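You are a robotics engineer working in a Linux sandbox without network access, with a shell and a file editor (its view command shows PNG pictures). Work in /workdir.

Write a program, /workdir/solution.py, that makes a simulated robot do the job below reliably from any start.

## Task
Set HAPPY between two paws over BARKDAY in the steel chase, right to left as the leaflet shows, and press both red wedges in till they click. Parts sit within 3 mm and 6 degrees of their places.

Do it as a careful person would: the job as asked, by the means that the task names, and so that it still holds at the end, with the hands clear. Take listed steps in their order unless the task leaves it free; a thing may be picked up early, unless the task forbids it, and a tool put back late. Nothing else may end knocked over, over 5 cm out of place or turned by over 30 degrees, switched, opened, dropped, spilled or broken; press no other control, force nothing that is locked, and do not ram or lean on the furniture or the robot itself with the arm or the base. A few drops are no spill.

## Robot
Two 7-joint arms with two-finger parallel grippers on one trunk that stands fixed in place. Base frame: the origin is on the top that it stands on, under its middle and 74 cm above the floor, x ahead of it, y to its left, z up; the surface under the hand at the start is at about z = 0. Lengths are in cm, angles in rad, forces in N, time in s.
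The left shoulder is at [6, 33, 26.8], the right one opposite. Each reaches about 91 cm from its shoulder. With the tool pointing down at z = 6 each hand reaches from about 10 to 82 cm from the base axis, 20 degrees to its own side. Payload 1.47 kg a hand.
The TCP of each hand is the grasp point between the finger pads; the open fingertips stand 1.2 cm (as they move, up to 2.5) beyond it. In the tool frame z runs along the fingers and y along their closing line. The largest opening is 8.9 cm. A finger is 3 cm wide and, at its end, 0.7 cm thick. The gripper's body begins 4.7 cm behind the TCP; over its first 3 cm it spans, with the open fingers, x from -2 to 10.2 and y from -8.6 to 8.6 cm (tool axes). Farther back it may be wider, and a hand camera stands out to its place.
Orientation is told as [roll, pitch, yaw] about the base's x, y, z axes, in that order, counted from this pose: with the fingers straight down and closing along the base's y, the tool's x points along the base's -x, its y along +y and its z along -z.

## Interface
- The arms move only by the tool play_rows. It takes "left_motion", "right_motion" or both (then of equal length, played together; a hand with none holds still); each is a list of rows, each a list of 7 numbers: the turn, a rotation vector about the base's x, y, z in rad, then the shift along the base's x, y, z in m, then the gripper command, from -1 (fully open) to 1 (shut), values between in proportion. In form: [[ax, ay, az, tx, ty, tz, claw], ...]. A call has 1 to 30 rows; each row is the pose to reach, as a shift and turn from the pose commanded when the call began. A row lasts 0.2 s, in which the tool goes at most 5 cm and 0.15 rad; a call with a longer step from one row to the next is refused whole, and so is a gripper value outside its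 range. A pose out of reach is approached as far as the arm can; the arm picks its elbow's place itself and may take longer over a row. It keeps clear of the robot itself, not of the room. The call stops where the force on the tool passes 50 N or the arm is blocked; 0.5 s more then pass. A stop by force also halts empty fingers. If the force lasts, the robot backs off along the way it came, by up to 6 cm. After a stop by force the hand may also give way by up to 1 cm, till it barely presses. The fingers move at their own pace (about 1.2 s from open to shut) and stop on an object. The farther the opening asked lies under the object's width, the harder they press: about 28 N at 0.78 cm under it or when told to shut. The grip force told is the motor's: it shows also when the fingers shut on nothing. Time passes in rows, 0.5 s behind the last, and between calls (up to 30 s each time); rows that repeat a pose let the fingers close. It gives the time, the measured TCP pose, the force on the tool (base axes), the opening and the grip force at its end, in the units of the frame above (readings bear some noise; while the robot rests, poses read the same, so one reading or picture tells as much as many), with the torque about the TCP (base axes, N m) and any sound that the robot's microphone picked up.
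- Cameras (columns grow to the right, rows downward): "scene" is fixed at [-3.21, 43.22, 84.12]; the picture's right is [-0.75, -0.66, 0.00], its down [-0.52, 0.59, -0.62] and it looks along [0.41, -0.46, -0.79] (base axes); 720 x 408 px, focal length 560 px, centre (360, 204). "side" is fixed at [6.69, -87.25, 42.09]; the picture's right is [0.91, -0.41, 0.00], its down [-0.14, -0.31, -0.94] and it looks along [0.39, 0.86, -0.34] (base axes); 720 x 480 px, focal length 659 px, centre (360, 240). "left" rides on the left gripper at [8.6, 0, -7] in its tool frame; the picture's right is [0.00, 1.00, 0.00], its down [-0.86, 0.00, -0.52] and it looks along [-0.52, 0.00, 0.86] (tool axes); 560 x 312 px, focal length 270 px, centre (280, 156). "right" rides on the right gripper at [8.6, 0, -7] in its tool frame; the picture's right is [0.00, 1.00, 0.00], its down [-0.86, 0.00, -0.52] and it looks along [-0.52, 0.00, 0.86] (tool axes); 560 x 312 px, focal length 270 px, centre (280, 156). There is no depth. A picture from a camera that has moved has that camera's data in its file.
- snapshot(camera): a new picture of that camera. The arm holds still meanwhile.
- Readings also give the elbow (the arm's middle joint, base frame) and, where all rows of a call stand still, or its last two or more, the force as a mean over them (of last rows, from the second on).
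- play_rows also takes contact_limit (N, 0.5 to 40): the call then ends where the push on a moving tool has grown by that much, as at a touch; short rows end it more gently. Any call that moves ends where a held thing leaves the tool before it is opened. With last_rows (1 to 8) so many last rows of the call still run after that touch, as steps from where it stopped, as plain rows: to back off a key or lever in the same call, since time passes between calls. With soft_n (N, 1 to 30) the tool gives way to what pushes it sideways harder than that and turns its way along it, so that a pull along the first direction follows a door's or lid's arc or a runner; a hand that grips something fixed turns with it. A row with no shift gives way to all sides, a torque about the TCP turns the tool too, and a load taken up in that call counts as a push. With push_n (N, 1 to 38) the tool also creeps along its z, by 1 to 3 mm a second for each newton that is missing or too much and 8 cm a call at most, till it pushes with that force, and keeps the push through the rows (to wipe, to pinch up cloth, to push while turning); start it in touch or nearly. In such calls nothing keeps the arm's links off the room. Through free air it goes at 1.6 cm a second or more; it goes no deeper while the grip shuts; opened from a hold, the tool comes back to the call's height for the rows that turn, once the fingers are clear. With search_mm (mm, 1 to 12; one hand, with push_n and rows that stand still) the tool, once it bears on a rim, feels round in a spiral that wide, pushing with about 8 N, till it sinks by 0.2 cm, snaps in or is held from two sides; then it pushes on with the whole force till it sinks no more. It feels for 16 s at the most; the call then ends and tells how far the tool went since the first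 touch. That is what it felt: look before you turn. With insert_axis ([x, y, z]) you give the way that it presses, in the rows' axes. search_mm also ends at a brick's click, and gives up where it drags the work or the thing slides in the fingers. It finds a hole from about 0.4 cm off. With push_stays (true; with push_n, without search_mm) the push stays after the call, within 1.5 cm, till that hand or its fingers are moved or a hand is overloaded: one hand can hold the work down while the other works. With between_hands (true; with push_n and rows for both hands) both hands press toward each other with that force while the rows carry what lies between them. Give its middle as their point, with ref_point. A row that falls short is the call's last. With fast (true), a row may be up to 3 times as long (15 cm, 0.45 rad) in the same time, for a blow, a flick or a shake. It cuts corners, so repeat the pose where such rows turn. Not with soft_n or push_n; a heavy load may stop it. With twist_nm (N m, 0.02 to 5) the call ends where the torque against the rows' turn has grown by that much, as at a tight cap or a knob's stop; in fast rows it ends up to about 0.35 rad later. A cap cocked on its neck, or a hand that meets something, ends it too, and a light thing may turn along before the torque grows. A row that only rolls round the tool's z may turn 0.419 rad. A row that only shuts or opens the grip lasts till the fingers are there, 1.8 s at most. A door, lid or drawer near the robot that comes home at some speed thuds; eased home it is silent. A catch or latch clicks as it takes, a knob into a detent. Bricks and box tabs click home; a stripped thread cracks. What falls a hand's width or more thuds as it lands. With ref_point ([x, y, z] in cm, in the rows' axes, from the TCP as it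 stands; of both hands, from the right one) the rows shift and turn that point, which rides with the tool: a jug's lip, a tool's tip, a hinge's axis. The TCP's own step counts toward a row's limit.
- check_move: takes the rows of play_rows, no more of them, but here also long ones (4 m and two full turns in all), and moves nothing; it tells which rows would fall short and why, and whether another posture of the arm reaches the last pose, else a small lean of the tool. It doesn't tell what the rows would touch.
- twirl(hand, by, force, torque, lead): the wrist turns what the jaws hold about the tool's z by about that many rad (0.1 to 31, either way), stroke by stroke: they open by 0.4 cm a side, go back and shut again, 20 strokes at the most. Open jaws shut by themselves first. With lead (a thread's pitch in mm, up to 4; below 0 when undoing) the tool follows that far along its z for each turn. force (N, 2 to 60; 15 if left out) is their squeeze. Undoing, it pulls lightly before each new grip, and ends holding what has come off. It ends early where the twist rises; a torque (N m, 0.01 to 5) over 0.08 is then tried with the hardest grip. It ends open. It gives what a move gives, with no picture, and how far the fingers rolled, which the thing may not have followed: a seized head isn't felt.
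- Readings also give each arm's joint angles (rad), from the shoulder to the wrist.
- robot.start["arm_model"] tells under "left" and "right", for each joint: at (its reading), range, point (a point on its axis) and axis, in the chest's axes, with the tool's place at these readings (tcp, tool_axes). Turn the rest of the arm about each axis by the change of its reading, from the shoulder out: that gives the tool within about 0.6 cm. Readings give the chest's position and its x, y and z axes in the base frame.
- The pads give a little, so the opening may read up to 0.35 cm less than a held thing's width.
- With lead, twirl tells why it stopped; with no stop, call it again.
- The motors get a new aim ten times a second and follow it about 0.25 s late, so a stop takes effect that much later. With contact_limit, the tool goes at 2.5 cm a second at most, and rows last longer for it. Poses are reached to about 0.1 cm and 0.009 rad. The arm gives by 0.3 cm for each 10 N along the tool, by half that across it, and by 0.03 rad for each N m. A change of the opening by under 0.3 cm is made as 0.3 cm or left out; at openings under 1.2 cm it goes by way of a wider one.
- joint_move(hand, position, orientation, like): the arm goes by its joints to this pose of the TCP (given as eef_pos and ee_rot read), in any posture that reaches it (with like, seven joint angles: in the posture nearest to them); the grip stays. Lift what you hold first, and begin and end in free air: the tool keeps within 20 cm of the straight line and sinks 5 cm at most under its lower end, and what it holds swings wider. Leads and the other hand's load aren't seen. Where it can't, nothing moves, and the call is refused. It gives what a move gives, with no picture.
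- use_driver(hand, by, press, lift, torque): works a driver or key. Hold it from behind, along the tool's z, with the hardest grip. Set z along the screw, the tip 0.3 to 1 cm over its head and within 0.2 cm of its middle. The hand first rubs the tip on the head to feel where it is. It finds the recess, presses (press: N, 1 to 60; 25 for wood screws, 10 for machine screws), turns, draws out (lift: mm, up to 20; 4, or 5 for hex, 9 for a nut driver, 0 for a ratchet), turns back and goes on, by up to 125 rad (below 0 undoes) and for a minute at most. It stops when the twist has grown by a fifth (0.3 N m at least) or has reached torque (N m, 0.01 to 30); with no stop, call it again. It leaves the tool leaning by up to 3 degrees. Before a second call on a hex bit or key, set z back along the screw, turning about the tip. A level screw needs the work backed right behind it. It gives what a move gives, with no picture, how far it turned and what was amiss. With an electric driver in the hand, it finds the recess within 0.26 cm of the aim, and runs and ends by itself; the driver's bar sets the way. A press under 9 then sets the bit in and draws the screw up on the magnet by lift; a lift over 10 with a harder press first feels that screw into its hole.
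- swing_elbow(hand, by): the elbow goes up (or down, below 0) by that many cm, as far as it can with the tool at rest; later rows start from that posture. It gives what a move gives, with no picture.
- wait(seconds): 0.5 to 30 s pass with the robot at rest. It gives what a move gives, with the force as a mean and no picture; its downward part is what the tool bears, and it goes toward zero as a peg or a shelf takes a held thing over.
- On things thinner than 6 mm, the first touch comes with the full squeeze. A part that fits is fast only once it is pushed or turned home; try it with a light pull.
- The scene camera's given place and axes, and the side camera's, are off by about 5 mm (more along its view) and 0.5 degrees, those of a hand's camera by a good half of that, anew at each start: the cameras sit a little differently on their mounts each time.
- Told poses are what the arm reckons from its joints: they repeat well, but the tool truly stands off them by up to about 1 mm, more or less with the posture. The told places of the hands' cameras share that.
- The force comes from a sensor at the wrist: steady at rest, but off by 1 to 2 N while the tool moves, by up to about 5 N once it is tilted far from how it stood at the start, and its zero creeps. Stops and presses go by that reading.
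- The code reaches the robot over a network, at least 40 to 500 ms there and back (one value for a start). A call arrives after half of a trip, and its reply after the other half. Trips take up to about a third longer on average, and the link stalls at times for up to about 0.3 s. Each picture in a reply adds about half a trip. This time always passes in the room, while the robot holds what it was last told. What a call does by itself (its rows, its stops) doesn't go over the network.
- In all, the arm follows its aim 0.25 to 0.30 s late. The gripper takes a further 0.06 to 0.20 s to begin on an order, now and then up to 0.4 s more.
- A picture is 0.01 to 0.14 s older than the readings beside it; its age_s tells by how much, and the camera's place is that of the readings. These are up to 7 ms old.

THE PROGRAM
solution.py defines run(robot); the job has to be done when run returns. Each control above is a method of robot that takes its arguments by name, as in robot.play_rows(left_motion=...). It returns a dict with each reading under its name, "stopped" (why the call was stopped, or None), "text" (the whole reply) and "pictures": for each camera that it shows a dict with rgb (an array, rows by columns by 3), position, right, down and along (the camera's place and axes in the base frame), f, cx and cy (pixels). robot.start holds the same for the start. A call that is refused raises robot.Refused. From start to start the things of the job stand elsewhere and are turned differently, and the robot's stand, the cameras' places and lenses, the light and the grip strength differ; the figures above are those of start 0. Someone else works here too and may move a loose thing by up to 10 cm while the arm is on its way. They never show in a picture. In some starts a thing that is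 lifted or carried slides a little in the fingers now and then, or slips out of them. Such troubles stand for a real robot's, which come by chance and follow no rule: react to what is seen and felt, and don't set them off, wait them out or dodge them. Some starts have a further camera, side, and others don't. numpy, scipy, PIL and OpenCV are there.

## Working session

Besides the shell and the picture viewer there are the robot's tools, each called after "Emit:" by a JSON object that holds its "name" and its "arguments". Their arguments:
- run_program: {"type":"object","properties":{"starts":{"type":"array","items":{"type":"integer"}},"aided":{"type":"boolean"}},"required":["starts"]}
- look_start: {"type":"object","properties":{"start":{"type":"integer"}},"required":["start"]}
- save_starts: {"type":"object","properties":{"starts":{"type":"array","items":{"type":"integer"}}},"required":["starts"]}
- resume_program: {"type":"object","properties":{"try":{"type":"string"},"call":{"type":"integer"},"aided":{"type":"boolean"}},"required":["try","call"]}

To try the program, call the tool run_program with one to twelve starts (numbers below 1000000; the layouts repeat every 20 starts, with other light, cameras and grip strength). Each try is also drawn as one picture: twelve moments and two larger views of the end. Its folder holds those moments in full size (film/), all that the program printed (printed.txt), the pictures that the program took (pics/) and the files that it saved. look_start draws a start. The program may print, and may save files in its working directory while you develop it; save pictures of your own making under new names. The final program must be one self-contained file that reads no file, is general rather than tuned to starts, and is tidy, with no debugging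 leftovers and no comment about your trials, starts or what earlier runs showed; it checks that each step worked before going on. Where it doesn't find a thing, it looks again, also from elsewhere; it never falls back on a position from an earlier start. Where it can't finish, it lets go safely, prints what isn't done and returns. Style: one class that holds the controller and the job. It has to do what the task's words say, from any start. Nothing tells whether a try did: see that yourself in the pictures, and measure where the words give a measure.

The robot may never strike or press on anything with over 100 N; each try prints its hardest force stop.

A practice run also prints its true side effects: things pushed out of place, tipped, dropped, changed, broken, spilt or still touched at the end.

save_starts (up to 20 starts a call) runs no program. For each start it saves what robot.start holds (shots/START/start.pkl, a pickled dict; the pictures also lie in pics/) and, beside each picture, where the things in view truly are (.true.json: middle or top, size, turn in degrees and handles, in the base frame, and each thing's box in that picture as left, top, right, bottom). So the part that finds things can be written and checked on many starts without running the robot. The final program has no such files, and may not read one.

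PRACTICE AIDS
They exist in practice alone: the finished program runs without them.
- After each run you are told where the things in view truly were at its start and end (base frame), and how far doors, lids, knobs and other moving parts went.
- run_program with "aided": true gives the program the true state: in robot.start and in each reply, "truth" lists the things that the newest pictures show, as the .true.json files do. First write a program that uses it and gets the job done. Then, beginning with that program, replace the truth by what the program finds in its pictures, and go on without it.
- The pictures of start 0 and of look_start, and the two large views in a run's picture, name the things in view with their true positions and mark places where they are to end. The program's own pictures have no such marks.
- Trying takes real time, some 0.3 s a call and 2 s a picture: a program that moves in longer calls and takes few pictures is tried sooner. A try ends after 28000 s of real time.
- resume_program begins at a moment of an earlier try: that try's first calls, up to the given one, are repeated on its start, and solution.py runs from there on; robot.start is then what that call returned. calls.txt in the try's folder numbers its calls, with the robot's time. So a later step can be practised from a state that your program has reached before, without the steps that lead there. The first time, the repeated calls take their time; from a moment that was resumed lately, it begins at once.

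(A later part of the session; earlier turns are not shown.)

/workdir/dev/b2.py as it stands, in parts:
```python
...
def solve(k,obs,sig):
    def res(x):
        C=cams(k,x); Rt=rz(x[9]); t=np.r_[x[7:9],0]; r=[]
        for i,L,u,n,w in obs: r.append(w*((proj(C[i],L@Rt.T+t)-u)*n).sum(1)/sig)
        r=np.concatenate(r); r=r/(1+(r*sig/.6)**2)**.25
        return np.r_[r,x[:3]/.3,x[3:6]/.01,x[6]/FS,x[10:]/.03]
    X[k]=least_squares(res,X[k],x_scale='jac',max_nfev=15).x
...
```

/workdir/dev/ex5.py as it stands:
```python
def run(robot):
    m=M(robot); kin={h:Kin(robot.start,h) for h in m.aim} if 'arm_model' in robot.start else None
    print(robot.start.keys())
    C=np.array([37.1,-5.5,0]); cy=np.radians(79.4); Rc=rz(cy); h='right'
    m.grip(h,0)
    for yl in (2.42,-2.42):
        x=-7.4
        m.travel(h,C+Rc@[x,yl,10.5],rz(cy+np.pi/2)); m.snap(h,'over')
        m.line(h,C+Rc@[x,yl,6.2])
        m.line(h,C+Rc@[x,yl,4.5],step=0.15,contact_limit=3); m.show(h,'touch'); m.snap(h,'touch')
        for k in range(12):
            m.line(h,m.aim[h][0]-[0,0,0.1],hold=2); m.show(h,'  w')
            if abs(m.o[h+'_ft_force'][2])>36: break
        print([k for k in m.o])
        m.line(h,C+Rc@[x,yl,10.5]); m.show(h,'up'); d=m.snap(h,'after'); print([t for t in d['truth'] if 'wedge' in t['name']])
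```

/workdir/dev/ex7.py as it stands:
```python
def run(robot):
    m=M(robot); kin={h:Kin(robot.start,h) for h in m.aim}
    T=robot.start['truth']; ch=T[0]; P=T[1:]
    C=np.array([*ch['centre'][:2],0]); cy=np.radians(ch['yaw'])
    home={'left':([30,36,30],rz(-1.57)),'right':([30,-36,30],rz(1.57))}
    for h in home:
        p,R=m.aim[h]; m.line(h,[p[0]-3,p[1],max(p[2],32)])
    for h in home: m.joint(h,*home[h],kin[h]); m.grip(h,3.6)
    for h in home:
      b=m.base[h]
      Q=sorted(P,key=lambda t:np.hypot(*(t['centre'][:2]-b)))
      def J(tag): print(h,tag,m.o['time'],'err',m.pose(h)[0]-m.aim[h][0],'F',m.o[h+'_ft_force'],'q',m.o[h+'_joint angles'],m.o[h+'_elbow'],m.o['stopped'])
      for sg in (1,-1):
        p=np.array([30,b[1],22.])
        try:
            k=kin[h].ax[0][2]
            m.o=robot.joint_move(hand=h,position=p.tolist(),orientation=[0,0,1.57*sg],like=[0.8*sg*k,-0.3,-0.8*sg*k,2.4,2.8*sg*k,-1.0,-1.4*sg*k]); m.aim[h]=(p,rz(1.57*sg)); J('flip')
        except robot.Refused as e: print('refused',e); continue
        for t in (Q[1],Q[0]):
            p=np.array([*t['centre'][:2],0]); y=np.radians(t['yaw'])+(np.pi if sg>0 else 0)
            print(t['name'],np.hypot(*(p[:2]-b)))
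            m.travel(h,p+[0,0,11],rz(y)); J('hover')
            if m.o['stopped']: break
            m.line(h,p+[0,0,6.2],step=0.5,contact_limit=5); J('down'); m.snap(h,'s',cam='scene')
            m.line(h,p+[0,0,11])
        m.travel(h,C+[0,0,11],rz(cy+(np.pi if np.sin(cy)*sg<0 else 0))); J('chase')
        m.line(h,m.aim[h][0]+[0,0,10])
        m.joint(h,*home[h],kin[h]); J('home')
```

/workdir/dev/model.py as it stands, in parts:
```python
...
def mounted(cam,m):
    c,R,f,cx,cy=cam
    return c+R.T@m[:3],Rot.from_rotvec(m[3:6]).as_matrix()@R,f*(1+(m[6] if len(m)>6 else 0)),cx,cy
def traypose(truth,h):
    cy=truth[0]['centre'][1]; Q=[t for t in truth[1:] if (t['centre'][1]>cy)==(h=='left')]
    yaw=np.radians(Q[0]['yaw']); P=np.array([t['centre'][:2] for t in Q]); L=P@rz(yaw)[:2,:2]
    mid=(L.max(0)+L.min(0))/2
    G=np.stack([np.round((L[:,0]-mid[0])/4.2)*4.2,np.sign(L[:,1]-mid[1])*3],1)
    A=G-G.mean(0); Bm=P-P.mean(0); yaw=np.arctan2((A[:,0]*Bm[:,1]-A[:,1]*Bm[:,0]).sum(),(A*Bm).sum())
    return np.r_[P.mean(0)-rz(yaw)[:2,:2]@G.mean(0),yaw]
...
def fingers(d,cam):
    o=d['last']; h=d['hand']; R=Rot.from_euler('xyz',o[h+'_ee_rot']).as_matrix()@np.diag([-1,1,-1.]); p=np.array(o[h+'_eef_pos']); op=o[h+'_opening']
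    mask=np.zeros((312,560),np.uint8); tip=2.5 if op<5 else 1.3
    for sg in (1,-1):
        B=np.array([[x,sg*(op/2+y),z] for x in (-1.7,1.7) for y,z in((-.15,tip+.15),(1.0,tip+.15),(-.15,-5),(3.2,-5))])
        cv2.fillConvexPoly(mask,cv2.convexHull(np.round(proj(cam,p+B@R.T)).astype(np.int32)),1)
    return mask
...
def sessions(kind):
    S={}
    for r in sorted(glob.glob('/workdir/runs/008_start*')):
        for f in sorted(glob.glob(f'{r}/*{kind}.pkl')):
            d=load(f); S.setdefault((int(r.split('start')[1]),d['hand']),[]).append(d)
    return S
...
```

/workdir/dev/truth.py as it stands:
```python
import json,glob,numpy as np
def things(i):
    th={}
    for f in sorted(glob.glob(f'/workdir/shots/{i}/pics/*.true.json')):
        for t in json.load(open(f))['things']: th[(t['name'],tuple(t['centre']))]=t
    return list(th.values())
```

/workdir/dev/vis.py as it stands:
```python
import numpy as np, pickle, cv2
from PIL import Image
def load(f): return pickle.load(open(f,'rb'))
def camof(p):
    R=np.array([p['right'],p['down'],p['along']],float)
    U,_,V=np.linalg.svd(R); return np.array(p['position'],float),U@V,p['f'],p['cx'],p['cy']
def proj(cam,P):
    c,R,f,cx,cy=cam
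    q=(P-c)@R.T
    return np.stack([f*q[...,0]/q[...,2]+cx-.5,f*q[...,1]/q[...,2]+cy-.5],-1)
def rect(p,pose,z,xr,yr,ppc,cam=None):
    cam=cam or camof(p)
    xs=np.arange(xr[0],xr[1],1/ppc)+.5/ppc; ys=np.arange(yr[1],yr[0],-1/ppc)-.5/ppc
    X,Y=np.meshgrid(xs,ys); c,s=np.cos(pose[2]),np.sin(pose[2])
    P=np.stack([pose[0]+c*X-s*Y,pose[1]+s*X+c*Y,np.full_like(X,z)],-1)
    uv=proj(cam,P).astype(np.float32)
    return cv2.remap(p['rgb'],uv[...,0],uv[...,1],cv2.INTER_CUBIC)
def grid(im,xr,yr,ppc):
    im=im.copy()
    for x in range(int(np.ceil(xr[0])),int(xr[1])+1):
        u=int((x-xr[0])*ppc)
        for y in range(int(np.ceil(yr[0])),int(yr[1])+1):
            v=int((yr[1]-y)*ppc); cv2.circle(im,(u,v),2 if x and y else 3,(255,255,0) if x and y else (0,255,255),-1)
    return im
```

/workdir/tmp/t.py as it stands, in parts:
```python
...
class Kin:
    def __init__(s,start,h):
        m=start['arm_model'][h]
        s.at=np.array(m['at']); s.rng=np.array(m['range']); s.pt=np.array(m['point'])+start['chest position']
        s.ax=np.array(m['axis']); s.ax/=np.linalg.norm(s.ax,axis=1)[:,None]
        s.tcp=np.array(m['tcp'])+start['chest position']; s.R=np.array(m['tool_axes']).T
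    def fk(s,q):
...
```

View /workdir/tmp/a.png

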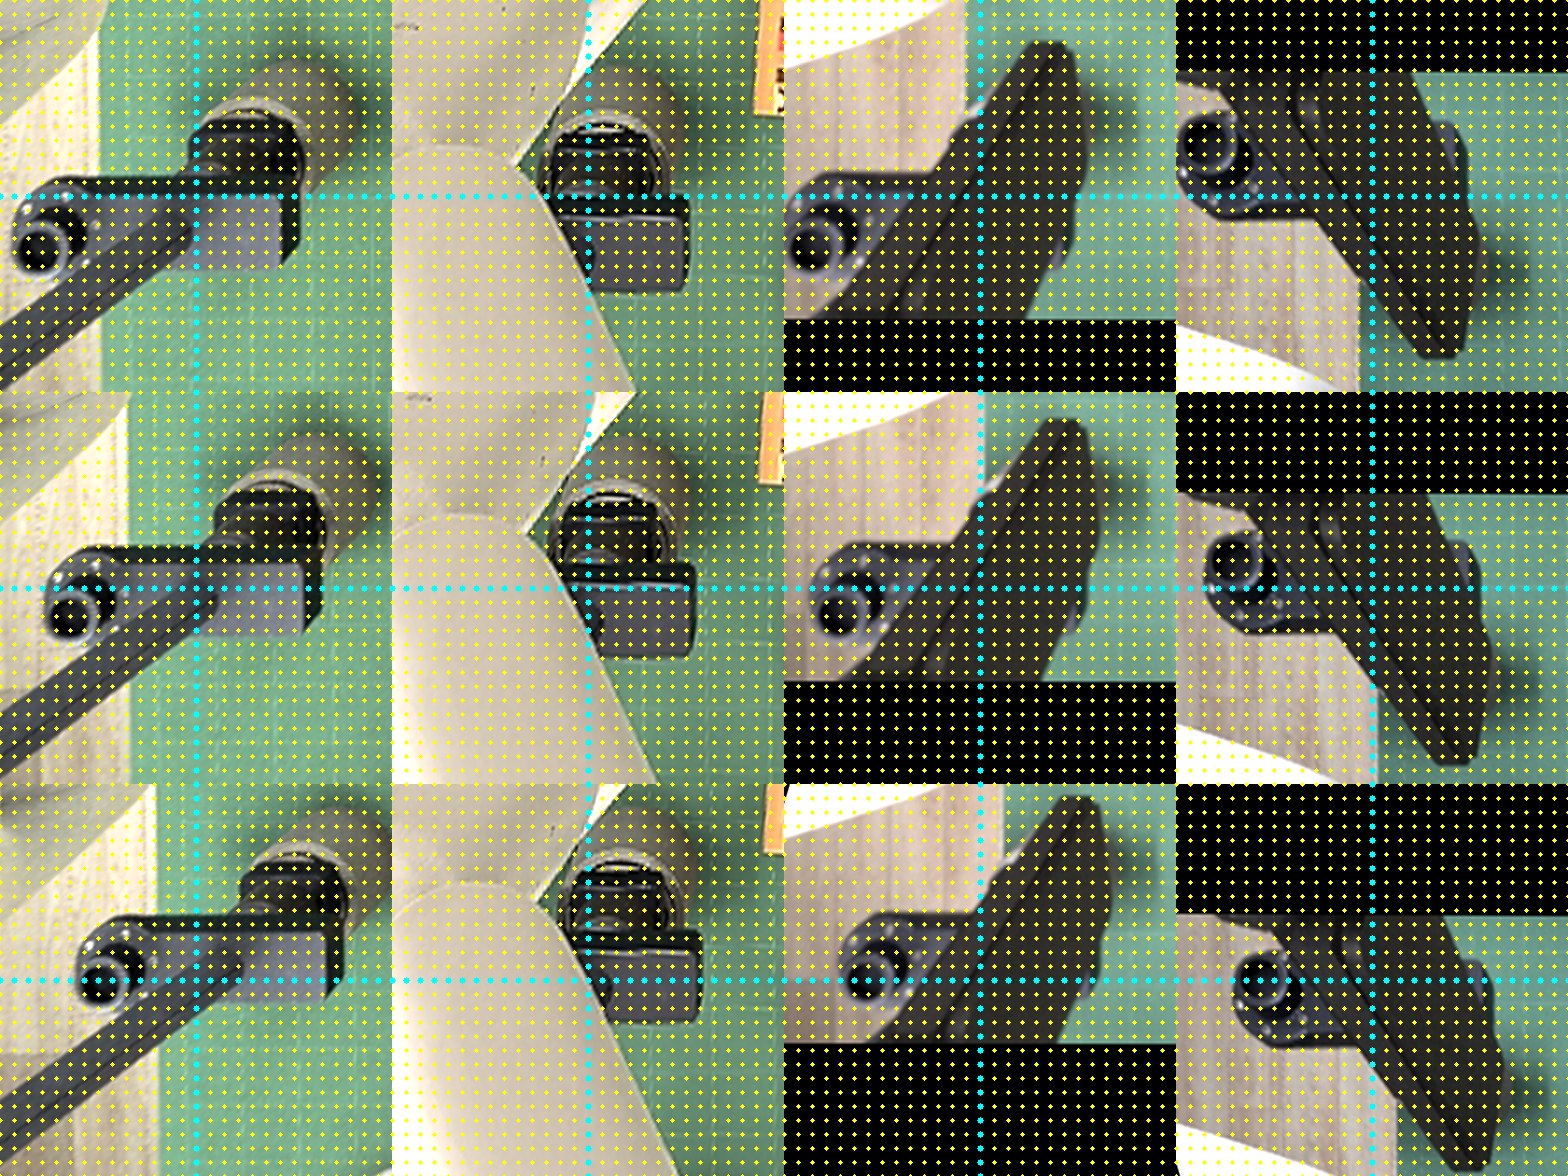

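```bash
cd /workdir; cat > tmp/t4.py <<'E'
import sys; sys.path.insert(0,'dev')
from model import *
from truth import things
S=sessions('survey')
def f(rgb):
    rgb=rgb.astype(np.float32); R,G,B=np.moveaxis(rgb,-1,0); s=R+G+B+20; return (R+B-2*G)/s,(R-B)/s
ims=[]
for k in S:
    d=S[k][1]; T=sorted(things(k[0]),key=lambda t:'chase' not in t['name']); ch=T[0]; pose=np.r_[ch['centre'][:2],np.radians(ch['yaw'])]
    rgb=cv2.GaussianBlur(d['pic']['rgb'],(0,0),.8); m,o=f(rgb); g=(m<-.06)&(o<.08)
    st=rect(d['pic'],pose,1.7,(-7,7),(-4,4),3); sm,so=f(cv2.GaussianBlur(st,(0,0),.8))
    ca=rect(d['pic'],traypose(T,k[1]),3,(-9,9),(-1,1),4); cm,co=f(ca)
    pc=lambda a:np.percentile(a,[5,50,95]).round(2)
    print(k,'mat',pc(m[g]),pc(o[g]),'steel',pc(sm),pc(so),'case',pc(cm),pc(co),'max',m.max().round(2))
    ims.append(np.clip(np.dstack([128+400*m,128+250*o,128+250*o]),0,255).astype(np.uint8))
for i in range(20):
    s=load(f'shots/{i}/start.pkl'); out=[]
    for c in ('left','right','scene'):
        m,o=f(cv2.GaussianBlur(s['pictures'][c]['rgb'],(0,0),.8)); g=(m<-.06)&(o<.08); out.append((round(float(np.median(m[g])),2),round(float(np.median(o[g])),2)))
    print(i,out)
E
python3 tmp/t4.py
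```

```text
(0, 'left') mat [-0.17 -0.16 -0.13] [-0.06 -0.06 -0.02] steel [-0.01  0.01  0.02] [-0.03 -0.02 -0.01] case [-0.01  0.01  0.02] [0.2  0.22 0.24] max 0.38
(0, 'right') mat [-0.17 -0.16 -0.14] [-0.08 -0.07 -0.04] steel [0.   0.01 0.02] [-0.05 -0.05 -0.04] case [-0.02 -0.01  0.  ] [0.2  0.22 0.26] max 0.41
(1, 'left') mat [-0.18 -0.17 -0.15] [-0.07 -0.06 -0.05] steel [-0.02 -0.01  0.01] [-0.04 -0.03 -0.02] case [-0.02 -0.01  0.  ] [0.2  0.22 0.24] max 0.41
(1, 'right') mat [-0.19 -0.18 -0.15] [-0.06 -0.05 -0.03] steel [-0.02 -0.01  0.01] [-0.03 -0.02 -0.01] case [-0.03 -0.02  0.  ] [0.02 0.23 0.26] max 0.44
(10, 'left') mat [-0.18 -0.17 -0.14] [-0.06 -0.05 -0.03] steel [-0.01 -0.    0.  ] [-0.03 -0.02 -0.02] case [-0.02 -0.01 -0.  ] [0.2  0.21 0.23] max 0.38
(10, 'right') mat [-0.17 -0.15 -0.13] [-0.09 -0.08 -0.05] steel [0.   0.01 0.02] [-0.06 -0.05 -0.05] case [-0.02 -0.01  0.01] [0.18 0.21 0.23] max 0.44
(15, 'left') mat [-0.15 -0.14 -0.12] [-0.06 -0.06 -0.05] steel [0.01 0.02 0.03] [-0.03 -0.03 -0.02] case [0.   0.   0.01] [0.19 0.21 0.23] max 0.35
(15, 'right') mat [-0.15 -0.14 -0.13] [-0.08 -0.08 -0.07] steel [0.02 0.02 0.03] [-0.05 -0.05 -0.04] case [-0.01  0.    0.01] [0.18 0.21 0.23] max 0.43
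(2, 'left') mat [-0.18 -0.17 -0.15] [-0.03 -0.02 -0.01] steel [-0.01  0.    0.01] [0.01 0.01 0.02] case [-0.01 -0.01 -0.  ] [0.22 0.23 0.26] max 0.37
(2, 'right') mat [-0.18 -0.17 -0.16] [-0.05 -0.04 -0.03] steel [-0.01 -0.    0.  ] [-0.01 -0.01 -0.  ] case [-0.03 -0.01 -0.01] [0.23 0.26 0.28] max 0.41
(9, 'left') mat [-0.17 -0.15 -0.13] [-0.07 -0.06 -0.05] steel [0.01 0.02 0.03] [-0.04 -0.03 -0.02] case [-0.01 -0.    0.01] [0.19 0.21 0.23] max 0.45
(9, 'right') mat [-0.17 -0.16 -0.14] [-0.07 -0.06 -0.05] steel [0.   0.01 0.02] [-0.04 -0.03 -0.02] case [-0.02 -0.01  0.01] [0.18 0.22 0.25] max 0.43
0 [(-0.16, -0.06), (-0.16, -0.07), (-0.16, -0.08)]
1 [(-0.17, -0.06), (-0.18, -0.05), (-0.17, -0.05)]
2 [(-0.17, -0.03), (-0.17, -0.04), (-0.16, -0.02)]
3 [(-0.16, -0.06), (-0.15, -0.04), (-0.16, -0.06)]
4 [(-0.17, -0.06), (-0.17, -0.01), (-0.17, -0.06)]
5 [(-0.14, -0.1), (-0.14, -0.08), (-0.13, -0.07)]
6 [(-0.18, -0.03), (-0.17, -0.03), (-0.17, -0.04)]
7 [(-0.17, -0.01), (-0.16, -0.03), (-0.18, -0.02)]
8 [(-0.17, -0.07), (-0.15, -0.05), (-0.16, -0.03)]
9 [(-0.15, -0.06), (-0.16, -0.06), (-0.15, -0.04)]
10 [(-0.17, -0.05), (-0.15, -0.08), (-0.17, -0.06)]
11 [(-0.15, -0.06), (-0.15, -0.06), (-0.15, -0.05)]
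12 [(-0.17, -0.06), (-0.16, -0.02), (-0.17, -0.03)]
13 [(-0.18, -0.02), (-0.18, -0.01), (-0.18, -0.03)]
14 [(-0.16, -0.04), (-0.15, -0.04), (-0.16, -0.06)]
15 [(-0.14, -0.06), (-0.14, -0.07), (-0.15, -0.08)]
16 [(-0.14, -0.03), (-0.16, -0.04), (-0.15, -0.04)]
17 [(-0.15, -0.07), (-0.16, -0.02), (-0.16, -0.06)]
18 [(-0.16, -0.05), (-0.16, -0.02), (-0.15, -0.02)]
19 [(-0.16, -0.05), (-0.15, -0.03), (-0.15, -0.02)]
```

```bash
cd /workdir; cat > tmp/t5.py <<'E'
import sys; sys.path.insert(0,'dev')
from model import *
G,X,A=pickle.load(open('tmp/G1.pkl','rb')); S=sessions('tray'); out=[]
for h in ('left','right'):
    acc=0;W=0
    for k in S:
        if k[1]!=h: continue
        for d in S[k][:2]:
            cam=mounted(camof(d['pic']),X[k][:7]); im=rect(d['pic'],X[k][7:10],3.0,(-12,12),(-7,7),35,cam).astype(np.float32)
            m=dict(d['pic']); m['rgb']=1-fingers(d,cam); w=rect(m,X[k][7:10],3.0,(-12,12),(-7,7),35,cam)[...,None].astype(np.float32)
            acc=acc+im*w; W=W+w
    out.append(grid(np.clip(acc/np.maximum(W,1),0,255).astype(np.uint8),(-12,12),(-7,7),35))
a=np.hstack(out)
L=[]
for f in ('099_hover14','101_lift14','102_over14','108_lift15','109_over15','110_low15'):
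    import glob
    g=glob.glob('runs/006_start0/*'+f[3:]+'.pkl')[0]; im=load(g)['pic']['rgb'][::-1,::-1][40:180,210:350]
    L.append(cv2.resize(np.clip(255*(im/160.)**.7,0,255).astype(np.uint8),(280,280),interpolation=cv2.INTER_CUBIC))
Image.fromarray(np.vstack([a,np.hstack(L)])).save('tmp/a.png')
E
python3 tmp/t5.py; grep -n -i "short\|stopp" runs/010_start12/calls.txt | head; head -c 600 runs/010_start12/calls.txt; python3 - <<'E'
import pickle,glob
for i in range(20):
    s=pickle.load(open(f'/workdir/shots/{i}/start.pkl','rb')); print(i,s['left_eef_pos'],s['left_ee_rot'][2],s['right_eef_pos'],s['right_ee_rot'][2],list(s['pictures']))
E
```

```text
1 1.4 s play_rows
2 3.0 s play_rows
3 8.4 s joint_move
4 10.4 s play_rows
5 15.8 s joint_move
6 17.8 s play_rows
7 22.4 s joint_move
8 25.1 s play_rows
9 28.3 s play_rows
10 28.7 s snapshot
11 30.5 s play_rows
12 33.2 s play_rows
13 36.4 s play_rows
14 36.8 s snapshot
15 38.5 s play_rows
16 43.2 s play_rows
17 45.2 s play_rows
18 51.0 s joint_move
19 56.4 s joint_move
20 59.2 s play_rows
21 62.4 s play_rows
22 62.8 s snapshot
23 64.6 s play_rows
24 66.5 s play_rows
25 69.7 s play_rows
26 70.1 s snapshot
27 71.9 s play_rows
28 75.2 s play_rows
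29 77.2 s play_rows
30 82.1 s joint_move
31 88.4 s 0 [46.2, 31.58, 26.03] 0.0 [37.45, -11.48, 34.82] 0.002 ['scene', 'right', 'left', 'side']
1 [42.18, 33.84, 30.06] 0.002 [46.11, -4.56, 34.35] 0.002 ['scene', 'right', 'left', 'side']
2 [45.78, 6.39, 24.69] 0.002 [41.36, -29.75, 25.3] 0.0 ['scene', 'right', 'left', 'side']
3 [37.29, 32.55, 30.01] 0.0 [39.07, -2.8, 28.14] 0.002 ['scene', 'right', 'left', 'side']
4 [45.28, 9.53, 28.23] 0.002 [49.38, -33.84, 25.67] 0.002 ['scene', 'right', 'left', 'side']
5 [37.72, 10.51, 30.71] 0.002 [40.64, -22.16, 29.5] -0.002 ['scene', 'right', 'left', 'side']
6 [42.51, 18.34, 25.5] 0.0 [42.02, -19.42, 27.95] 0.002 ['scene', 'right', 'left', 'side']
7 [38.12, 31.57, 33.4] 0.0 [46.25, -1.95, 26.84] 0.0 ['scene', 'right', 'left', 'side']
8 [46.56, 37.68, 30.92] 0.0 [44.9, -10.92, 27.07] 0.002 ['scene', 'right', 'left', 'side']
9 [42.91, 36.09, 28.13] 0.002 [45.86, -6.02, 25.51] 0.0 ['scene', 'right', 'left', 'side']
10 [40.48, 22.49, 28.96] -0.002 [38.19, -8.44, 30.91] 0.002 ['scene', 'right', 'left', 'side']
11 [37.66, 10.79, 33.7] 0.002 [35.47, -16.6, 34.32] 0.0 ['scene', 'right', 'left', 'side']
12 [38.47, 7.39, 34.4] 0.0 [33.21, -20.76, 35.04] -0.002 ['scene', 'right', 'left', 'side']
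13 [53.24, 4.8, 26.13] 0.002 [13.77, -72.3, 31.02] 0.002 ['scene', 'right', 'left', 'side']
14 [43.89, 37.5, 30.26] 0.0 [46.22, -2.27, 26.61] -0.002 ['scene', 'right', 'left', 'side']
15 [45.1, 21.44, 25.97] 0.002 [41.95, -19.61, 30.9] 0.0 ['scene', 'right', 'left', 'side']
16 [35.59, 29.59, 35.04] 0.0 [38.98, -3.52, 31.29] 0.002 ['scene', 'right', 'left', 'side']
17 [44.94, 10.82, 24.98] 0.0 [47.66, -27.45, 24.46] 0.0 ['scene', 'right', 'left', 'side']
18 [46.55, 21.8, 26.16] 0.0 [43.54, -15.62, 24.77] 0.001 ['scene', 'right', 'left', 'side']
19 [42.58, 25.69, 31.95] -0.002 [44.51, -12.68, 24.75] 0.0 ['scene', 'right', 'left', 'side']
```

View /workdir/tmp/a.png

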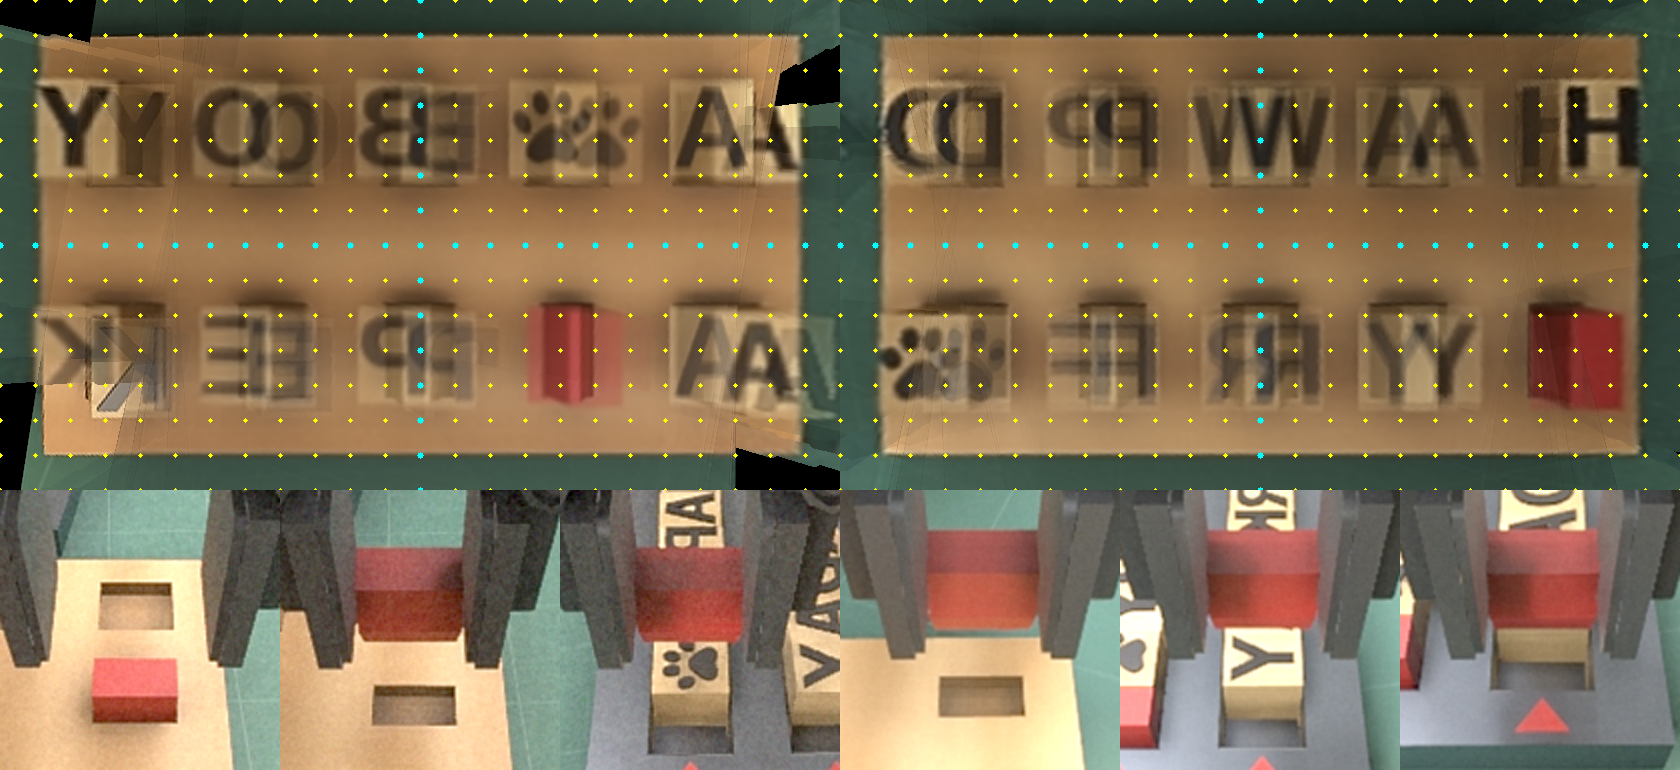

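```bash
cd /workdir; cat > dev/main.py <<'E'
"""Sets HAPPY between two paws over BARKDAY in the steel chase and locks both lines.

Lengths are in cm and a pose is a 4 x 4 matrix in the base frame.
Hand frame: at the TCP, z up the wrist, the fingers close along y, the camera is at -x.
Piece frame: in its middle, z out of its face, y toward the head of the letter.
Chase frame: on the mat under its middle, x toward the digits, y toward line 1.
"""
from itertools import product
from types import SimpleNamespace as Record

import cv2
import numpy as np
from scipy.optimize import least_squares
from scipy.spatial.transform import Rotation

PAW, WEDGE = "paw", "wedge"
LINES = ((PAW, *"HAPPY", PAW), tuple("BARKDAY"))

# Width of each sort, and the outline of its mirrored face in hundredths of a cm.
SORTS = {
    "A": (2.2, "-96,-105 -52,-105 -36,-53 36,-53 52,-105 96,-105 26,105 -26,105; -23,-16 0,58 23,-16"),
    "B": (2.0, "87,105 -25,105 -46,99 -64,86 -74,67 -74,40 -69,24 -54,6 -79,-14 -87,-38 -84,-67 -70,-86"
               " -47,-99 -26,-105 87,-105; -41,-27 -33,-18 -14,-11 45,-11 45,-70 -16,-70 -35,-62 -42,-51;"
               " 44,69 44,24 -14,24 -29,36 -31,54 -21,67"),
    "D": (2.1, "-48,90 -77,62 -90,27 -91,-21 -79,-59 -57,-84 -25,-101 12,-105 94,-105 94,105 3,105 -21,102;"
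               " 48,69 48,-69 8,-69 -20,-59 -34,-44 -44,-19 -45,17 -39,41 -27,56 -10,66 6,69"),
    "E": (1.9, "80,105 -76,105 -76,68 35,68 35,20 -66,20 -66,-17 35,-17 35,-68 -80,-68 -80,-105 80,-105"),
    "F": (1.8, "79,105 -77,105 -77,69 33,69 33,6 -74,6 -74,-30 33,-30 33,-105 79,-105"),
    "H": (2.1, "-90,-105 -45,-105 -45,-14 45,-14 45,-105 90,-105 90,105 45,105 45,25 -45,25 -45,105 -90,105"),
    "K": (2.2, "-96,-105 -44,-105 27,-14 51,-30 51,-105 95,-105 95,105 51,105 51,10 -41,105 -88,105 -8,18"),
    "O": (2.2, "97,0 86,54 50,93 0,105 -50,93 -86,54 -97,0 -86,-54 -50,-93 0,-105 50,-93 86,-54;"
               " 55,0 41,51 0,71 -41,51 -55,0 -41,-51 0,-71 41,-51"),
    "P": (1.9, "-61,92 -77,75 -84,52 -82,16 -69,-9 -55,-22 -36,-31 39,-33 39,-105 84,-105 84,105 -16,105"
               " -41,102; -32,55 -14,67 38,67 38,6 -4,6 -24,11 -36,30"),
    "R": (2.0, "91,105 -30,105 -54,95 -71,81 -83,51 -79,18 -72,4 -61,-7 -44,-20 -90,-105 -43,-105 5,-28"
               " 47,-28 47,-105 91,-105; -31,56 -16,66 46,66 46,12 -14,12 -28,19 -34,31"),
    "W": (2.7, "-121,105 -77,-105 -31,-105 0,35 31,-105 77,-105 121,105 83,105 52,-40 21,105 -21,105"
               " -52,-40 -83,105"),
    "Y": (2.1, "-92,105 -22,-18 -22,-105 22,-105 22,-18 92,105 47,105 0,25 -47,105"),
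    PAW: (2.3, "-69,-68 -57,-88 -40,-96 0,-86 40,-96 57,-88 69,-68 67,-52 50,-24 22,3 0,10 -22,3 -50,-24"
               " -67,-52; -97,40 -102,31 -100,7 -84,-14 -66,-17 -56,-5 -58,21 -72,40 -86,45;"
               " 97,40 102,31 100,7 84,-14 66,-17 56,-5 58,21 72,40 86,45;"
               " -39,95 -51,80 -51,56 -39,34 -24,31 -15,37 -7,55 -13,82 -29,96;"
               " 39,95 51,80 51,56 39,34 24,31 15,37 7,55 13,82 29,96"),
    WEDGE: (1.4, "-70,-126 70,-126 70,126 -70,126"),
}
DEPTH, TYPE_HEIGHT, WEDGE_HEIGHT, RELIEF = 2.52, 2.33, 2.1, 0.15

CASE_HALF, CASE_TOP, POCKET_FLOOR = (10.8, 6.0), 3.0, 2.4
CHASE_HALF, CHASE_TOP, CHANNEL_FLOOR = (10.02, 5.82), 1.72, 0.7
CHANNEL_END, CHANNEL_Y = 8.15, (2.4, -2.4)
MARK_X = 9.2
ARROW = "-45,-70 56,-2 -45,66"
DIGITS = ("10,55 -14,54 -40,34 -38,20 -13,29 -13,-38 -40,-40 -40,-57 37,-57 37,-40 13,-38",
          "21,50 9,54 -16,53 -36,37 -37,21 -18,21 -2,35 11,23 8,13 -38,-36 -40,-57 38,-58 38,-38 -6,-34"
          " 25,-4 35,13 35,34")

SIDE = {"left": 1, "right": -1}
FULL_OPENING, FINGERTIP, FINGER_HALF_WIDTH = 8.9, 2.45, 1.5
CAMERA_IN_HAND = np.array([-8.6, 0.0, 7.0])
SIDE_STIFFNESS = 18.0  # N per cm
GRIP_ABOVE_FOOT = 1.22  # keeps the fingertips just over the chase when a piece stands in it
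CARRY_HEIGHT = 10.5
ATTEMPTS = 8

# The map of the table: its middle, half its size, and cells per cm.
MAP_CENTRE, MAP_HALF, MAP_SCALE = (32.0, 0.0), (42, 80), 1


def frame(x=0.0, y=0.0, z=0.0, yaw=0.0, pitch=0.0, roll=0.0):
    pose = np.eye(4)
    pose[:3, :3] = Rotation.from_euler("xyz", [roll, pitch, yaw]).as_matrix()
    pose[:3, 3] = x, y, z
    return pose


def apply(pose, points):
    return np.asarray(points) @ pose[:3, :3].T + pose[:3, 3]


def heading(pose):
    return np.arctan2(pose[1, 0] - pose[0, 1], pose[0, 0] + pose[1, 1])


def turn(a, b):
    """The rotation vector that takes pose a to pose b."""
    return Rotation.from_matrix(b[:3, :3] @ a[:3, :3].T).as_rotvec()


def apart(a, b):
    """Distance and angle between two poses."""
    return np.linalg.norm(b[:3, 3] - a[:3, 3]), np.linalg.norm(turn(a, b))


def wrap(angle):
    return (angle + np.pi) % (2 * np.pi) - np.pi


class Typesetter:
    """Finds the chase and the type, sets the two lines and locks them."""

    def __init__(self, robot):
        self.robot = robot
        self.state = robot.start
        self.arms = {hand: self.arm_model(hand) for hand in SIDE}
        self.hand = "left"
        self.load = None
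        self.clicked = False

        self.faces = {name: self.face_model(name) for name in SORTS}
        self.chase_outline = self.chase_model()
        self.mounts = {}
        self.mat_seen = np.zeros((2 * MAP_HALF[1] * MAP_SCALE, 2 * MAP_HALF[0] * MAP_SCALE), bool)
        self.terrain = np.zeros(self.mat_seen.shape)
        self.chase = None
        self.cases = []
        self.stock = []
        self.slots = self.lay_out()

    # ------------------------------------------------------------------ the things

    @staticmethod
    def half_size(name):
        return np.array([SORTS[name][0], DEPTH, WEDGE_HEIGHT if name == WEDGE else TYPE_HEIGHT]) / 2

    def lay_out(self):
        """The places in the chase, in the order in which the leaflet fills them."""
        letters, wedges = [], []
        for y, names in zip(CHANNEL_Y, LINES):
            edge, before = CHANNEL_END, None
            for name in (*names, WEDGE):
                half = self.half_size(name)
                x = (edge - CHANNEL_END) / 2 if name == WEDGE else edge - half[0]
                slot = Record(name=name, half=half, place=frame(x, y, CHANNEL_FLOOR + half[2]),
                              before=before, seen=None, locked=False)
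                (wedges if name == WEDGE else letters).append(slot)
                edge, before = edge - 2 * half[0], slot
        return letters + wedges

    @staticmethod
    def polygons(text, x=0.0, y=0.0):
        return [np.array([point.split(",") for point in part.split()], float) / 100 + [x, y]
                for part in text.split(";")]

    @staticmethod
    def rectangle(x, y):
        return [np.array([[-x, -y], [x, -y], [x, y], [-x, y]], float)]

    @staticmethod
    def stencil(polygons, half, scale):
        """The polygons drawn with smooth edges on the grid that flatten() uses."""
        size = np.round(2 * np.array(half) * scale).astype(int)
        fine = np.zeros(size[::-1] * 4, np.uint8)
        cv2.fillPoly(fine, [np.round(p * scale * 4 + size * 2 - 0.5).astype(np.int32) for p in polygons], 255)
        return cv2.resize(fine, tuple(size), interpolation=cv2.INTER_AREA).astype(np.float32) / 255

    @staticmethod
    def outline(polygons, z, layer, wall, step=0.15):
        """Points and outward normals round a shape that is brighter than its ground in a picture layer.

        wall is the height of its sides where they look like its top, else None.
        """
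        points, normals = [], []
        for polygon in polygons:
            corners = polygon.astype(np.float32)
            hole = any(cv2.pointPolygonTest(other.astype(np.float32), tuple(map(float, polygon[0])), False) > 0
                       for other in polygons if other is not polygon)
            sign = np.sign(cv2.contourArea(corners, True)) * (-1 if hole else 1)
            for a, b in zip(polygon, np.roll(polygon, -1, axis=0)):
                length = np.linalg.norm(b - a)
                count = max(1, round(length / step))
                points += [[*(a + (b - a) * (k + 0.5) / count), z] for k in range(count)]
                normals += [[sign * (b - a)[1] / length, -sign * (b - a)[0] / length, 0.0]] * count
        return Record(points=np.array(points), normals=np.array(normals), layer=layer, wall=wall)

    def face_model(self, name):
        polygons, half = self.polygons(SORTS[name][1]), self.half_size(name)
        if name == WEDGE:
            return Record(polygons=polygons, layer="red", window=half[:2] + 0.7,
                          outline=self.outline(polygons, half[2], "rose", None))
        return Record(polygons=polygons, layer="ink", window=half[:2],
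                      outline=self.outline(polygons, half[2], "ink", RELIEF))

    def chase_model(self):
        """Outlines of the chase: its rim first, then the two arrows and the two digits."""
        rim = self.outline(self.rectangle(*CHASE_HALF), CHASE_TOP, "rose", None, step=0.4)
        arrows = [self.outline(self.polygons(ARROW, -MARK_X, y), CHASE_TOP, "rose", 0) for y in CHANNEL_Y]
        digits = [self.outline(self.polygons(digit, MARK_X, y), CHASE_TOP, "light", 0)
                  for digit, y in zip(DIGITS, CHANNEL_Y)]
        return [rim, *arrows, *digits]

    # ------------------------------------------------------------------ pictures

    def look(self, camera=None):
        camera = camera or self.hand
        return self.develop(camera, self.robot.snapshot(camera=camera)["pictures"][camera])

    def develop(self, camera, picture):
        """A picture with its camera's pose and its colour layers."""
        told = frame(*picture["position"])
        axes = np.array([picture["right"], picture["down"], picture["along"]]).T
        told[:3, :3] = Rotation.from_matrix(axes).as_matrix()
        red, green, blue = cv2.split(cv2.GaussianBlur(picture["rgb"].astype(np.float32), (0, 0), 0.6))
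        rose, total = red + blue - 2 * green, red + green + blue + 20
        rosy, warm = rose / total, (red - blue) / total
        layers = {
            "ink": 0.5 * blue - red,
            "light": green,
            "rose": rose,
            "red": np.clip((rosy - 0.1) / 0.12, 0, 1),
            "mat": (rosy < -0.08) & (warm < 0.08),
            "wood": (np.abs(rosy) < 0.08) & (warm > 0.11),
            "steel": (np.abs(rosy) < 0.08) & (warm < 0.07),
            "speck": np.clip(green / (cv2.GaussianBlur(green, (0, 0), 6) + 10) - 1.1, 0, 0.5) * 2,
        }
        view = Record(told=told, pose=told @ self.mounts.get(camera, np.eye(4)), f=picture["f"],
                      centre=np.array([picture["cx"], picture["cy"]]) - 0.5,
                      layers={name: layer.astype(np.float32) for name, layer in layers.items()})
        view.layers["open"] = self.open_part(view, camera, red.shape)
        return view

    def open_part(self, view, camera, shape):
        """1 where the picture is not covered by the camera's own fingers."""
        free = np.ones(shape, np.float32)
        if camera in SIDE:
            opening = self.state[f"{camera}_opening"]
            tip = FINGERTIP + 0.15 if opening < 7 else 1.5
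            for side in (1, -1):
                finger = [[x, side * (opening / 2 + y), z] for x in (-1.7, 1.7)
                          for y, z in ((-0.15, -tip), (1.0, -tip), (-0.15, 5), (3.4, 5))]
                pixels = self.project(view, apply(self.measured(camera), finger))
                cv2.fillConvexPoly(free, cv2.convexHull(np.round(pixels).astype(np.int32)), 0)
        return free

    @staticmethod
    def project(view, points, camera=None):
        camera = view.pose if camera is None else camera
        local = (points - camera[:3, 3]) @ camera[:3, :3]
        return view.f * local[..., :2] / np.maximum(local[..., 2:], 0.01) + view.centre

    def flatten(self, view, plane, half, scale, *layers):
        """Picture layers as they would lie in the x-y plane of a pose, zero where they are not seen."""
        xs, ys = ((np.arange(n) + 0.5 - n / 2) / scale for n in np.round(2 * np.array(half) * scale))
        grid = np.dstack([*np.meshgrid(xs, ys), np.zeros((len(ys), len(xs)))])
        pixels = np.clip(self.project(view, apply(plane, grid)), -9, 9999).astype(np.float32)
        seen = cv2.remap(view.layers["open"], pixels, None, cv2.INTER_NEAREST)
        return [seen * cv2.remap(view.layers[name], pixels, None, cv2.INTER_LINEAR) for name in layers]

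    def find_edges(self, view, pose, outline, reach):
        """For the points of an outline that the view can show: where their edge lies in the picture."""
        points, normals = outline.points.copy(), outline.normals @ pose[:3, :3].T
        facing = np.sum((view.pose[:3, 3] - apply(pose, points)) * normals, axis=1) > 0
        points[facing, 2] -= outline.wall or 0
        world = apply(pose, points)
        pixels = self.project(view, world)
        along = self.project(view, world + 0.05 * np.cross(normals, pose[:3, 2])) - pixels
        along /= np.linalg.norm(along, axis=1, keepdims=True) + 1e-9
        across = along[:, ::-1] * [1, -1]
        across *= np.sign(np.sum((self.project(view, world + 0.05 * normals) - pixels) * across, axis=1))[:, None]

        steps = np.arange(-reach - 1.5, reach + 1.6, 0.5)
        probes = np.clip(pixels[:, None] + steps[:, None] * across[:, None], -9, 9999)
        shown = cv2.remap(view.layers["open"], probes.astype(np.float32), None, cv2.INTER_NEAREST).min(axis=1) > 0
        if outline.wall is None:
            shown &= ~facing
        profile = np.mean([cv2.remap(view.layers[outline.layer], (probes + k * along[:, None]).astype(np.float32),
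                                     None, cv2.INTER_CUBIC) for k in (-1, 0, 1)], axis=0)
        fall = profile[:, :-2] - profile[:, 2:]
        rows, best = np.arange(len(fall)), fall[:, 1:-1].argmax(axis=1) + 1
        before, peak, after = (fall[rows, best + k] for k in (-1, 0, 1))
        offset = steps[best + 1] + 0.25 * (before - after) / np.minimum(before - 2 * peak + after, -1e-6)
        found = shown & (peak >= np.maximum(before, after)) & (peak > 4)
        return Record(points=points[found], pixels=(pixels + offset[:, None] * across)[found],
                      across=across[found], shown=int(shown.sum()), hits=int((found & (np.abs(offset) < 1)).sum()))

    def misfit(self, view, pose, edges, camera=None):
        """How far each edge lies from its outline point, in pixels, with strays weighted down."""
        gaps = np.concatenate([np.sum((self.project(view, apply(pose, e.points), camera) - e.pixels) * e.across, 1)
                               for e in edges])
        return gaps / (1 + (gaps / 0.5) ** 2) ** 0.35

    def fit(self, view, pose, outlines, reaches=(3, 2, 1.5), free=(0, 1, 3)):
        """Moves a pose till its outlines lie on the picture's edges; free lists the arguments of frame() used."""
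        def moved(values):
            return pose @ frame(*np.eye(6)[list(free)].T @ values)

        for reach in reaches:
            edges = [self.find_edges(view, pose, outline, reach) for outline in outlines]
            pose = moved(least_squares(lambda v: np.r_[self.misfit(view, moved(v), edges), v],
                                       np.zeros(len(free)), max_nfev=20).x)
        return pose, [self.find_edges(view, pose, outline, 2) for outline in outlines]

    # ------------------------------------------------------------------ finding things

    def match(self, views, plane, half, patterns, yaws, scale=3):
        """Best fit of a pattern of layers per map cell: its score and its yaw.

        patterns: (weight of each layer, polygons where they count for it, polygons where against it).
        """
        score = []
        seen = np.maximum(sum(self.flatten(view, plane, half, scale, "open")[0] for view in views), 1)
        maps = [sum(weight * self.flatten(view, plane, half, scale, layer)[0]
                    for view in views for layer, weight in weights.items()) / seen for weights, _, _ in patterns]
        for yaw in yaws:
            spin, total = frame(yaw=yaw)[:2, :2], 0
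            for image, (_, inside, outside) in zip(maps, patterns):
                masks = [self.stencil([p @ spin.T for p in part], [14.5] * 2, scale) for part in (inside, outside)]
                kernel = masks[0] / masks[0].sum() - masks[1] / masks[1].sum()
                total = total + cv2.filter2D(image, -1, kernel, borderType=cv2.BORDER_CONSTANT)
            score.append(total)
        score, best = np.max(score, axis=0), np.argmax(score, axis=0)

        found = []
        for _ in range(3):
            row, column = np.unravel_index(score.argmax(), score.shape)
            x, y = (np.array([column, row]) + 0.5) / scale - half
            pose = plane @ frame(x, y, -plane[2, 3], yaws[best[row, column]])
            found.append(Record(score=float(score[row, column]), pose=pose))
            cv2.circle(score, (int(column), int(row)), 11 * scale, -9, -1)
        return found

    def border(self, half):
        """The strips just inside and just outside a rectangle."""
        inner, edge, outer = (self.rectangle(half[0] + k, half[1] + k) for k in (-1.5, 0, 1.5))
        return inner + edge, edge + outer

    def match_chase(self, views, plane, half):
        def marks(x):
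            spots = [self.rectangle(0.5, 0.6)[0] + [x, y] for y in CHANNEL_Y]
            return spots, [self.rectangle(0.5, 1.0)[0] + [x, 0]]

        patterns = [({"steel": 0.5, "mat": -0.5}, *self.border(CHASE_HALF)),
                    ({"red": 0.6}, *marks(-MARK_X)), ({"speck": 0.6}, *marks(MARK_X))]
        level = plane @ frame(z=CHASE_TOP - plane[2, 3])
        return self.match(views, level, half, patterns, np.radians(np.arange(0, 360, 3)))[0]

    def match_cases(self, views):
        patterns = [({"wood": 1.0}, *self.border(CASE_HALF))]
        found = self.match(views, frame(*MAP_CENTRE, CASE_TOP), MAP_HALF, patterns, np.radians(np.arange(-180, 0, 3)))
        return sorted((case.pose for case in found[:2] if case.score > 0.45), key=lambda pose: -pose[1, 3])

    def fit_chase(self, view, guess):
        """The chase's pose if the view shows its rim and a mark near the guess, else None."""
        pose, (rim, *marks) = self.fit(view, guess, self.chase_outline, reaches=(5, 3, 2, 1.5))
        marked = any(mark.shown > 15 and mark.hits > 0.6 * mark.shown for mark in marks)
        return pose if marked and rim.hits > max(25, 0.4 * rim.shown) else None

    def spot_chase(self, view, guess):
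        """The chase's pose from one view, also if it no longer stands at the guess."""
        pose = self.fit_chase(view, guess)
        if pose is None:
            pose = self.fit_chase(view, self.match_chase([view], guess, (28, 28)).pose)
        return pose

    def read(self, view, plane, half, yaws, scale=12):
        """The pieces that stand face up on a plane, within half of its origin and at one of the yaws."""
        half = np.array(half) + 2.0
        hits = []
        for wedges in (False, True):
            height = WEDGE_HEIGHT - 0.5 if wedges else TYPE_HEIGHT - RELIEF / 2
            stamps = {name: self.stencil(face.polygons, face.window, scale)
                      for name, face in self.faces.items() if (name == WEDGE) == wedges}
            for yaw in yaws:
                level = plane @ frame(z=height, yaw=yaw)
                span = np.abs(frame(yaw=yaw)[:2, :2]) @ half
                image, seen = self.flatten(view, level, span, scale, "red" if wedges else "ink", "open")
                for name, stamp in stamps.items():
                    score = cv2.matchTemplate(image, stamp, cv2.TM_CCOEFF_NORMED)
                    contrast = cv2.matchTemplate(image, stamp, cv2.TM_CCOEFF) / (stamp.var() * stamp.size)
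                    shown = cv2.matchTemplate(seen, np.ones_like(stamp), cv2.TM_CCORR) / stamp.size
                    score[(contrast < (0.4 if wedges else 12)) | (shown < (0.8 if wedges else 0.97))] = 0
                    peaks = (score > 0.62) & (score == cv2.dilate(score, np.ones((scale, scale))))
                    for row, column in zip(*np.nonzero(peaks)):
                        x, y = (np.array([column, row]) - (np.array(score.shape[::-1]) - 1) / 2) / scale
                        pose = level @ frame(x, y, self.half_size(name)[2] - height)
                        hits.append(Record(name=name, half=self.half_size(name), pose=pose, score=score[row, column]))
        pieces = []
        for hit in sorted(hits, key=lambda hit: -hit.score):
            if all(apart(hit.pose, piece.pose)[0] > 1.4 for piece in pieces):
                pieces.append(hit)
        for piece in pieces:
            piece.pose, (edges,) = self.fit(view, piece.pose, [self.faces[piece.name].outline])
            piece.fit = edges.hits / max(edges.shown, 1)
        return [piece for piece in pieces if piece.fit > 0.6]

    def spot(self, view, piece, pose, within=1.0):
        """The piece that the view shows standing near a pose, or None."""
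        foot = pose @ frame(z=-piece.half[2])
        found = self.read(view, foot, (within, within), np.radians([-8, -4, 0, 4, 8]), scale=16)
        found = [other for other in found if apart(other.pose, pose)[0] < within]
        return found[0] if found else None

    # ------------------------------------------------------------------ the arms

    def arm_model(self, hand):
        model, chest = self.robot.start["arm_model"][hand], self.robot.start["chest position"]
        tool = frame(*np.add(model["tcp"], chest))
        tool[:3, :3] = np.array(model["tool_axes"]).T * [-1, 1, -1]
        points, axes = np.add(model["point"], chest), np.array(model["axis"])
        return Record(points=points, axes=axes / np.linalg.norm(axes, axis=1, keepdims=True), tool=tool,
                      angles=np.array(model["at"]), limits=np.array(model["range"]), column=points[0, :2],
                      aim=self.measured(hand), opening=FULL_OPENING)

    def measured(self, hand=None):
        hand = hand or self.hand
        return frame(*self.state[f"{hand}_eef_pos"], *self.state[f"{hand}_ee_rot"][::-1])

    @property
    def arm(self):
        return self.arms[self.hand]

    @property
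    def force(self):
        return np.array(self.state[f"{self.hand}_ft_force"])

    def polar(self, hand, pose):
        """A hand's pose round its column: radius, bearing, height, twist from facing the column, and lean."""
        x, y = pose[:2, 3] - self.arms[hand].column
        bearing, yaw = np.arctan2(y, x), heading(pose)
        lean = turn(np.eye(4), frame(yaw=-yaw) @ pose)
        return np.array([np.hypot(x, y), bearing, pose[2, 3], (yaw - bearing) % (2 * np.pi), *lean])

    def unpolar(self, hand, values):
        radius, bearing, z, twist = values[:4]
        pose = frame(*self.arms[hand].column, z, bearing) @ frame(radius, yaw=twist)
        pose[:3, :3] = pose[:3, :3] @ Rotation.from_rotvec(values[4:]).as_matrix()
        return pose

    def joints(self, hand, pose):
        """Joint angles for a pose with the elbow straight up, or None if it is not well within reach."""
        arm = self.arms[hand]
        _, bearing, _, twist = self.polar(hand, pose)[:4]
        angles = np.array([bearing * arm.axes[0, 2], 0, 0, 2.2, 0, 0.9, (twist - np.pi) * arm.axes[6, 2]])
        for _ in range(30):
            link, points, axes = np.eye(4), [], []
            spins = Rotation.from_rotvec(arm.axes * (angles - arm.angles)[:, None]).as_matrix()
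            for point, axis, spin in zip(arm.points, arm.axes, spins):
                points.append(apply(link, point))
                axes.append(link[:3, :3] @ axis)
                link[:3, 3] += link[:3, :3] @ (point - spin @ point)
                link[:3, :3] = link[:3, :3] @ spin
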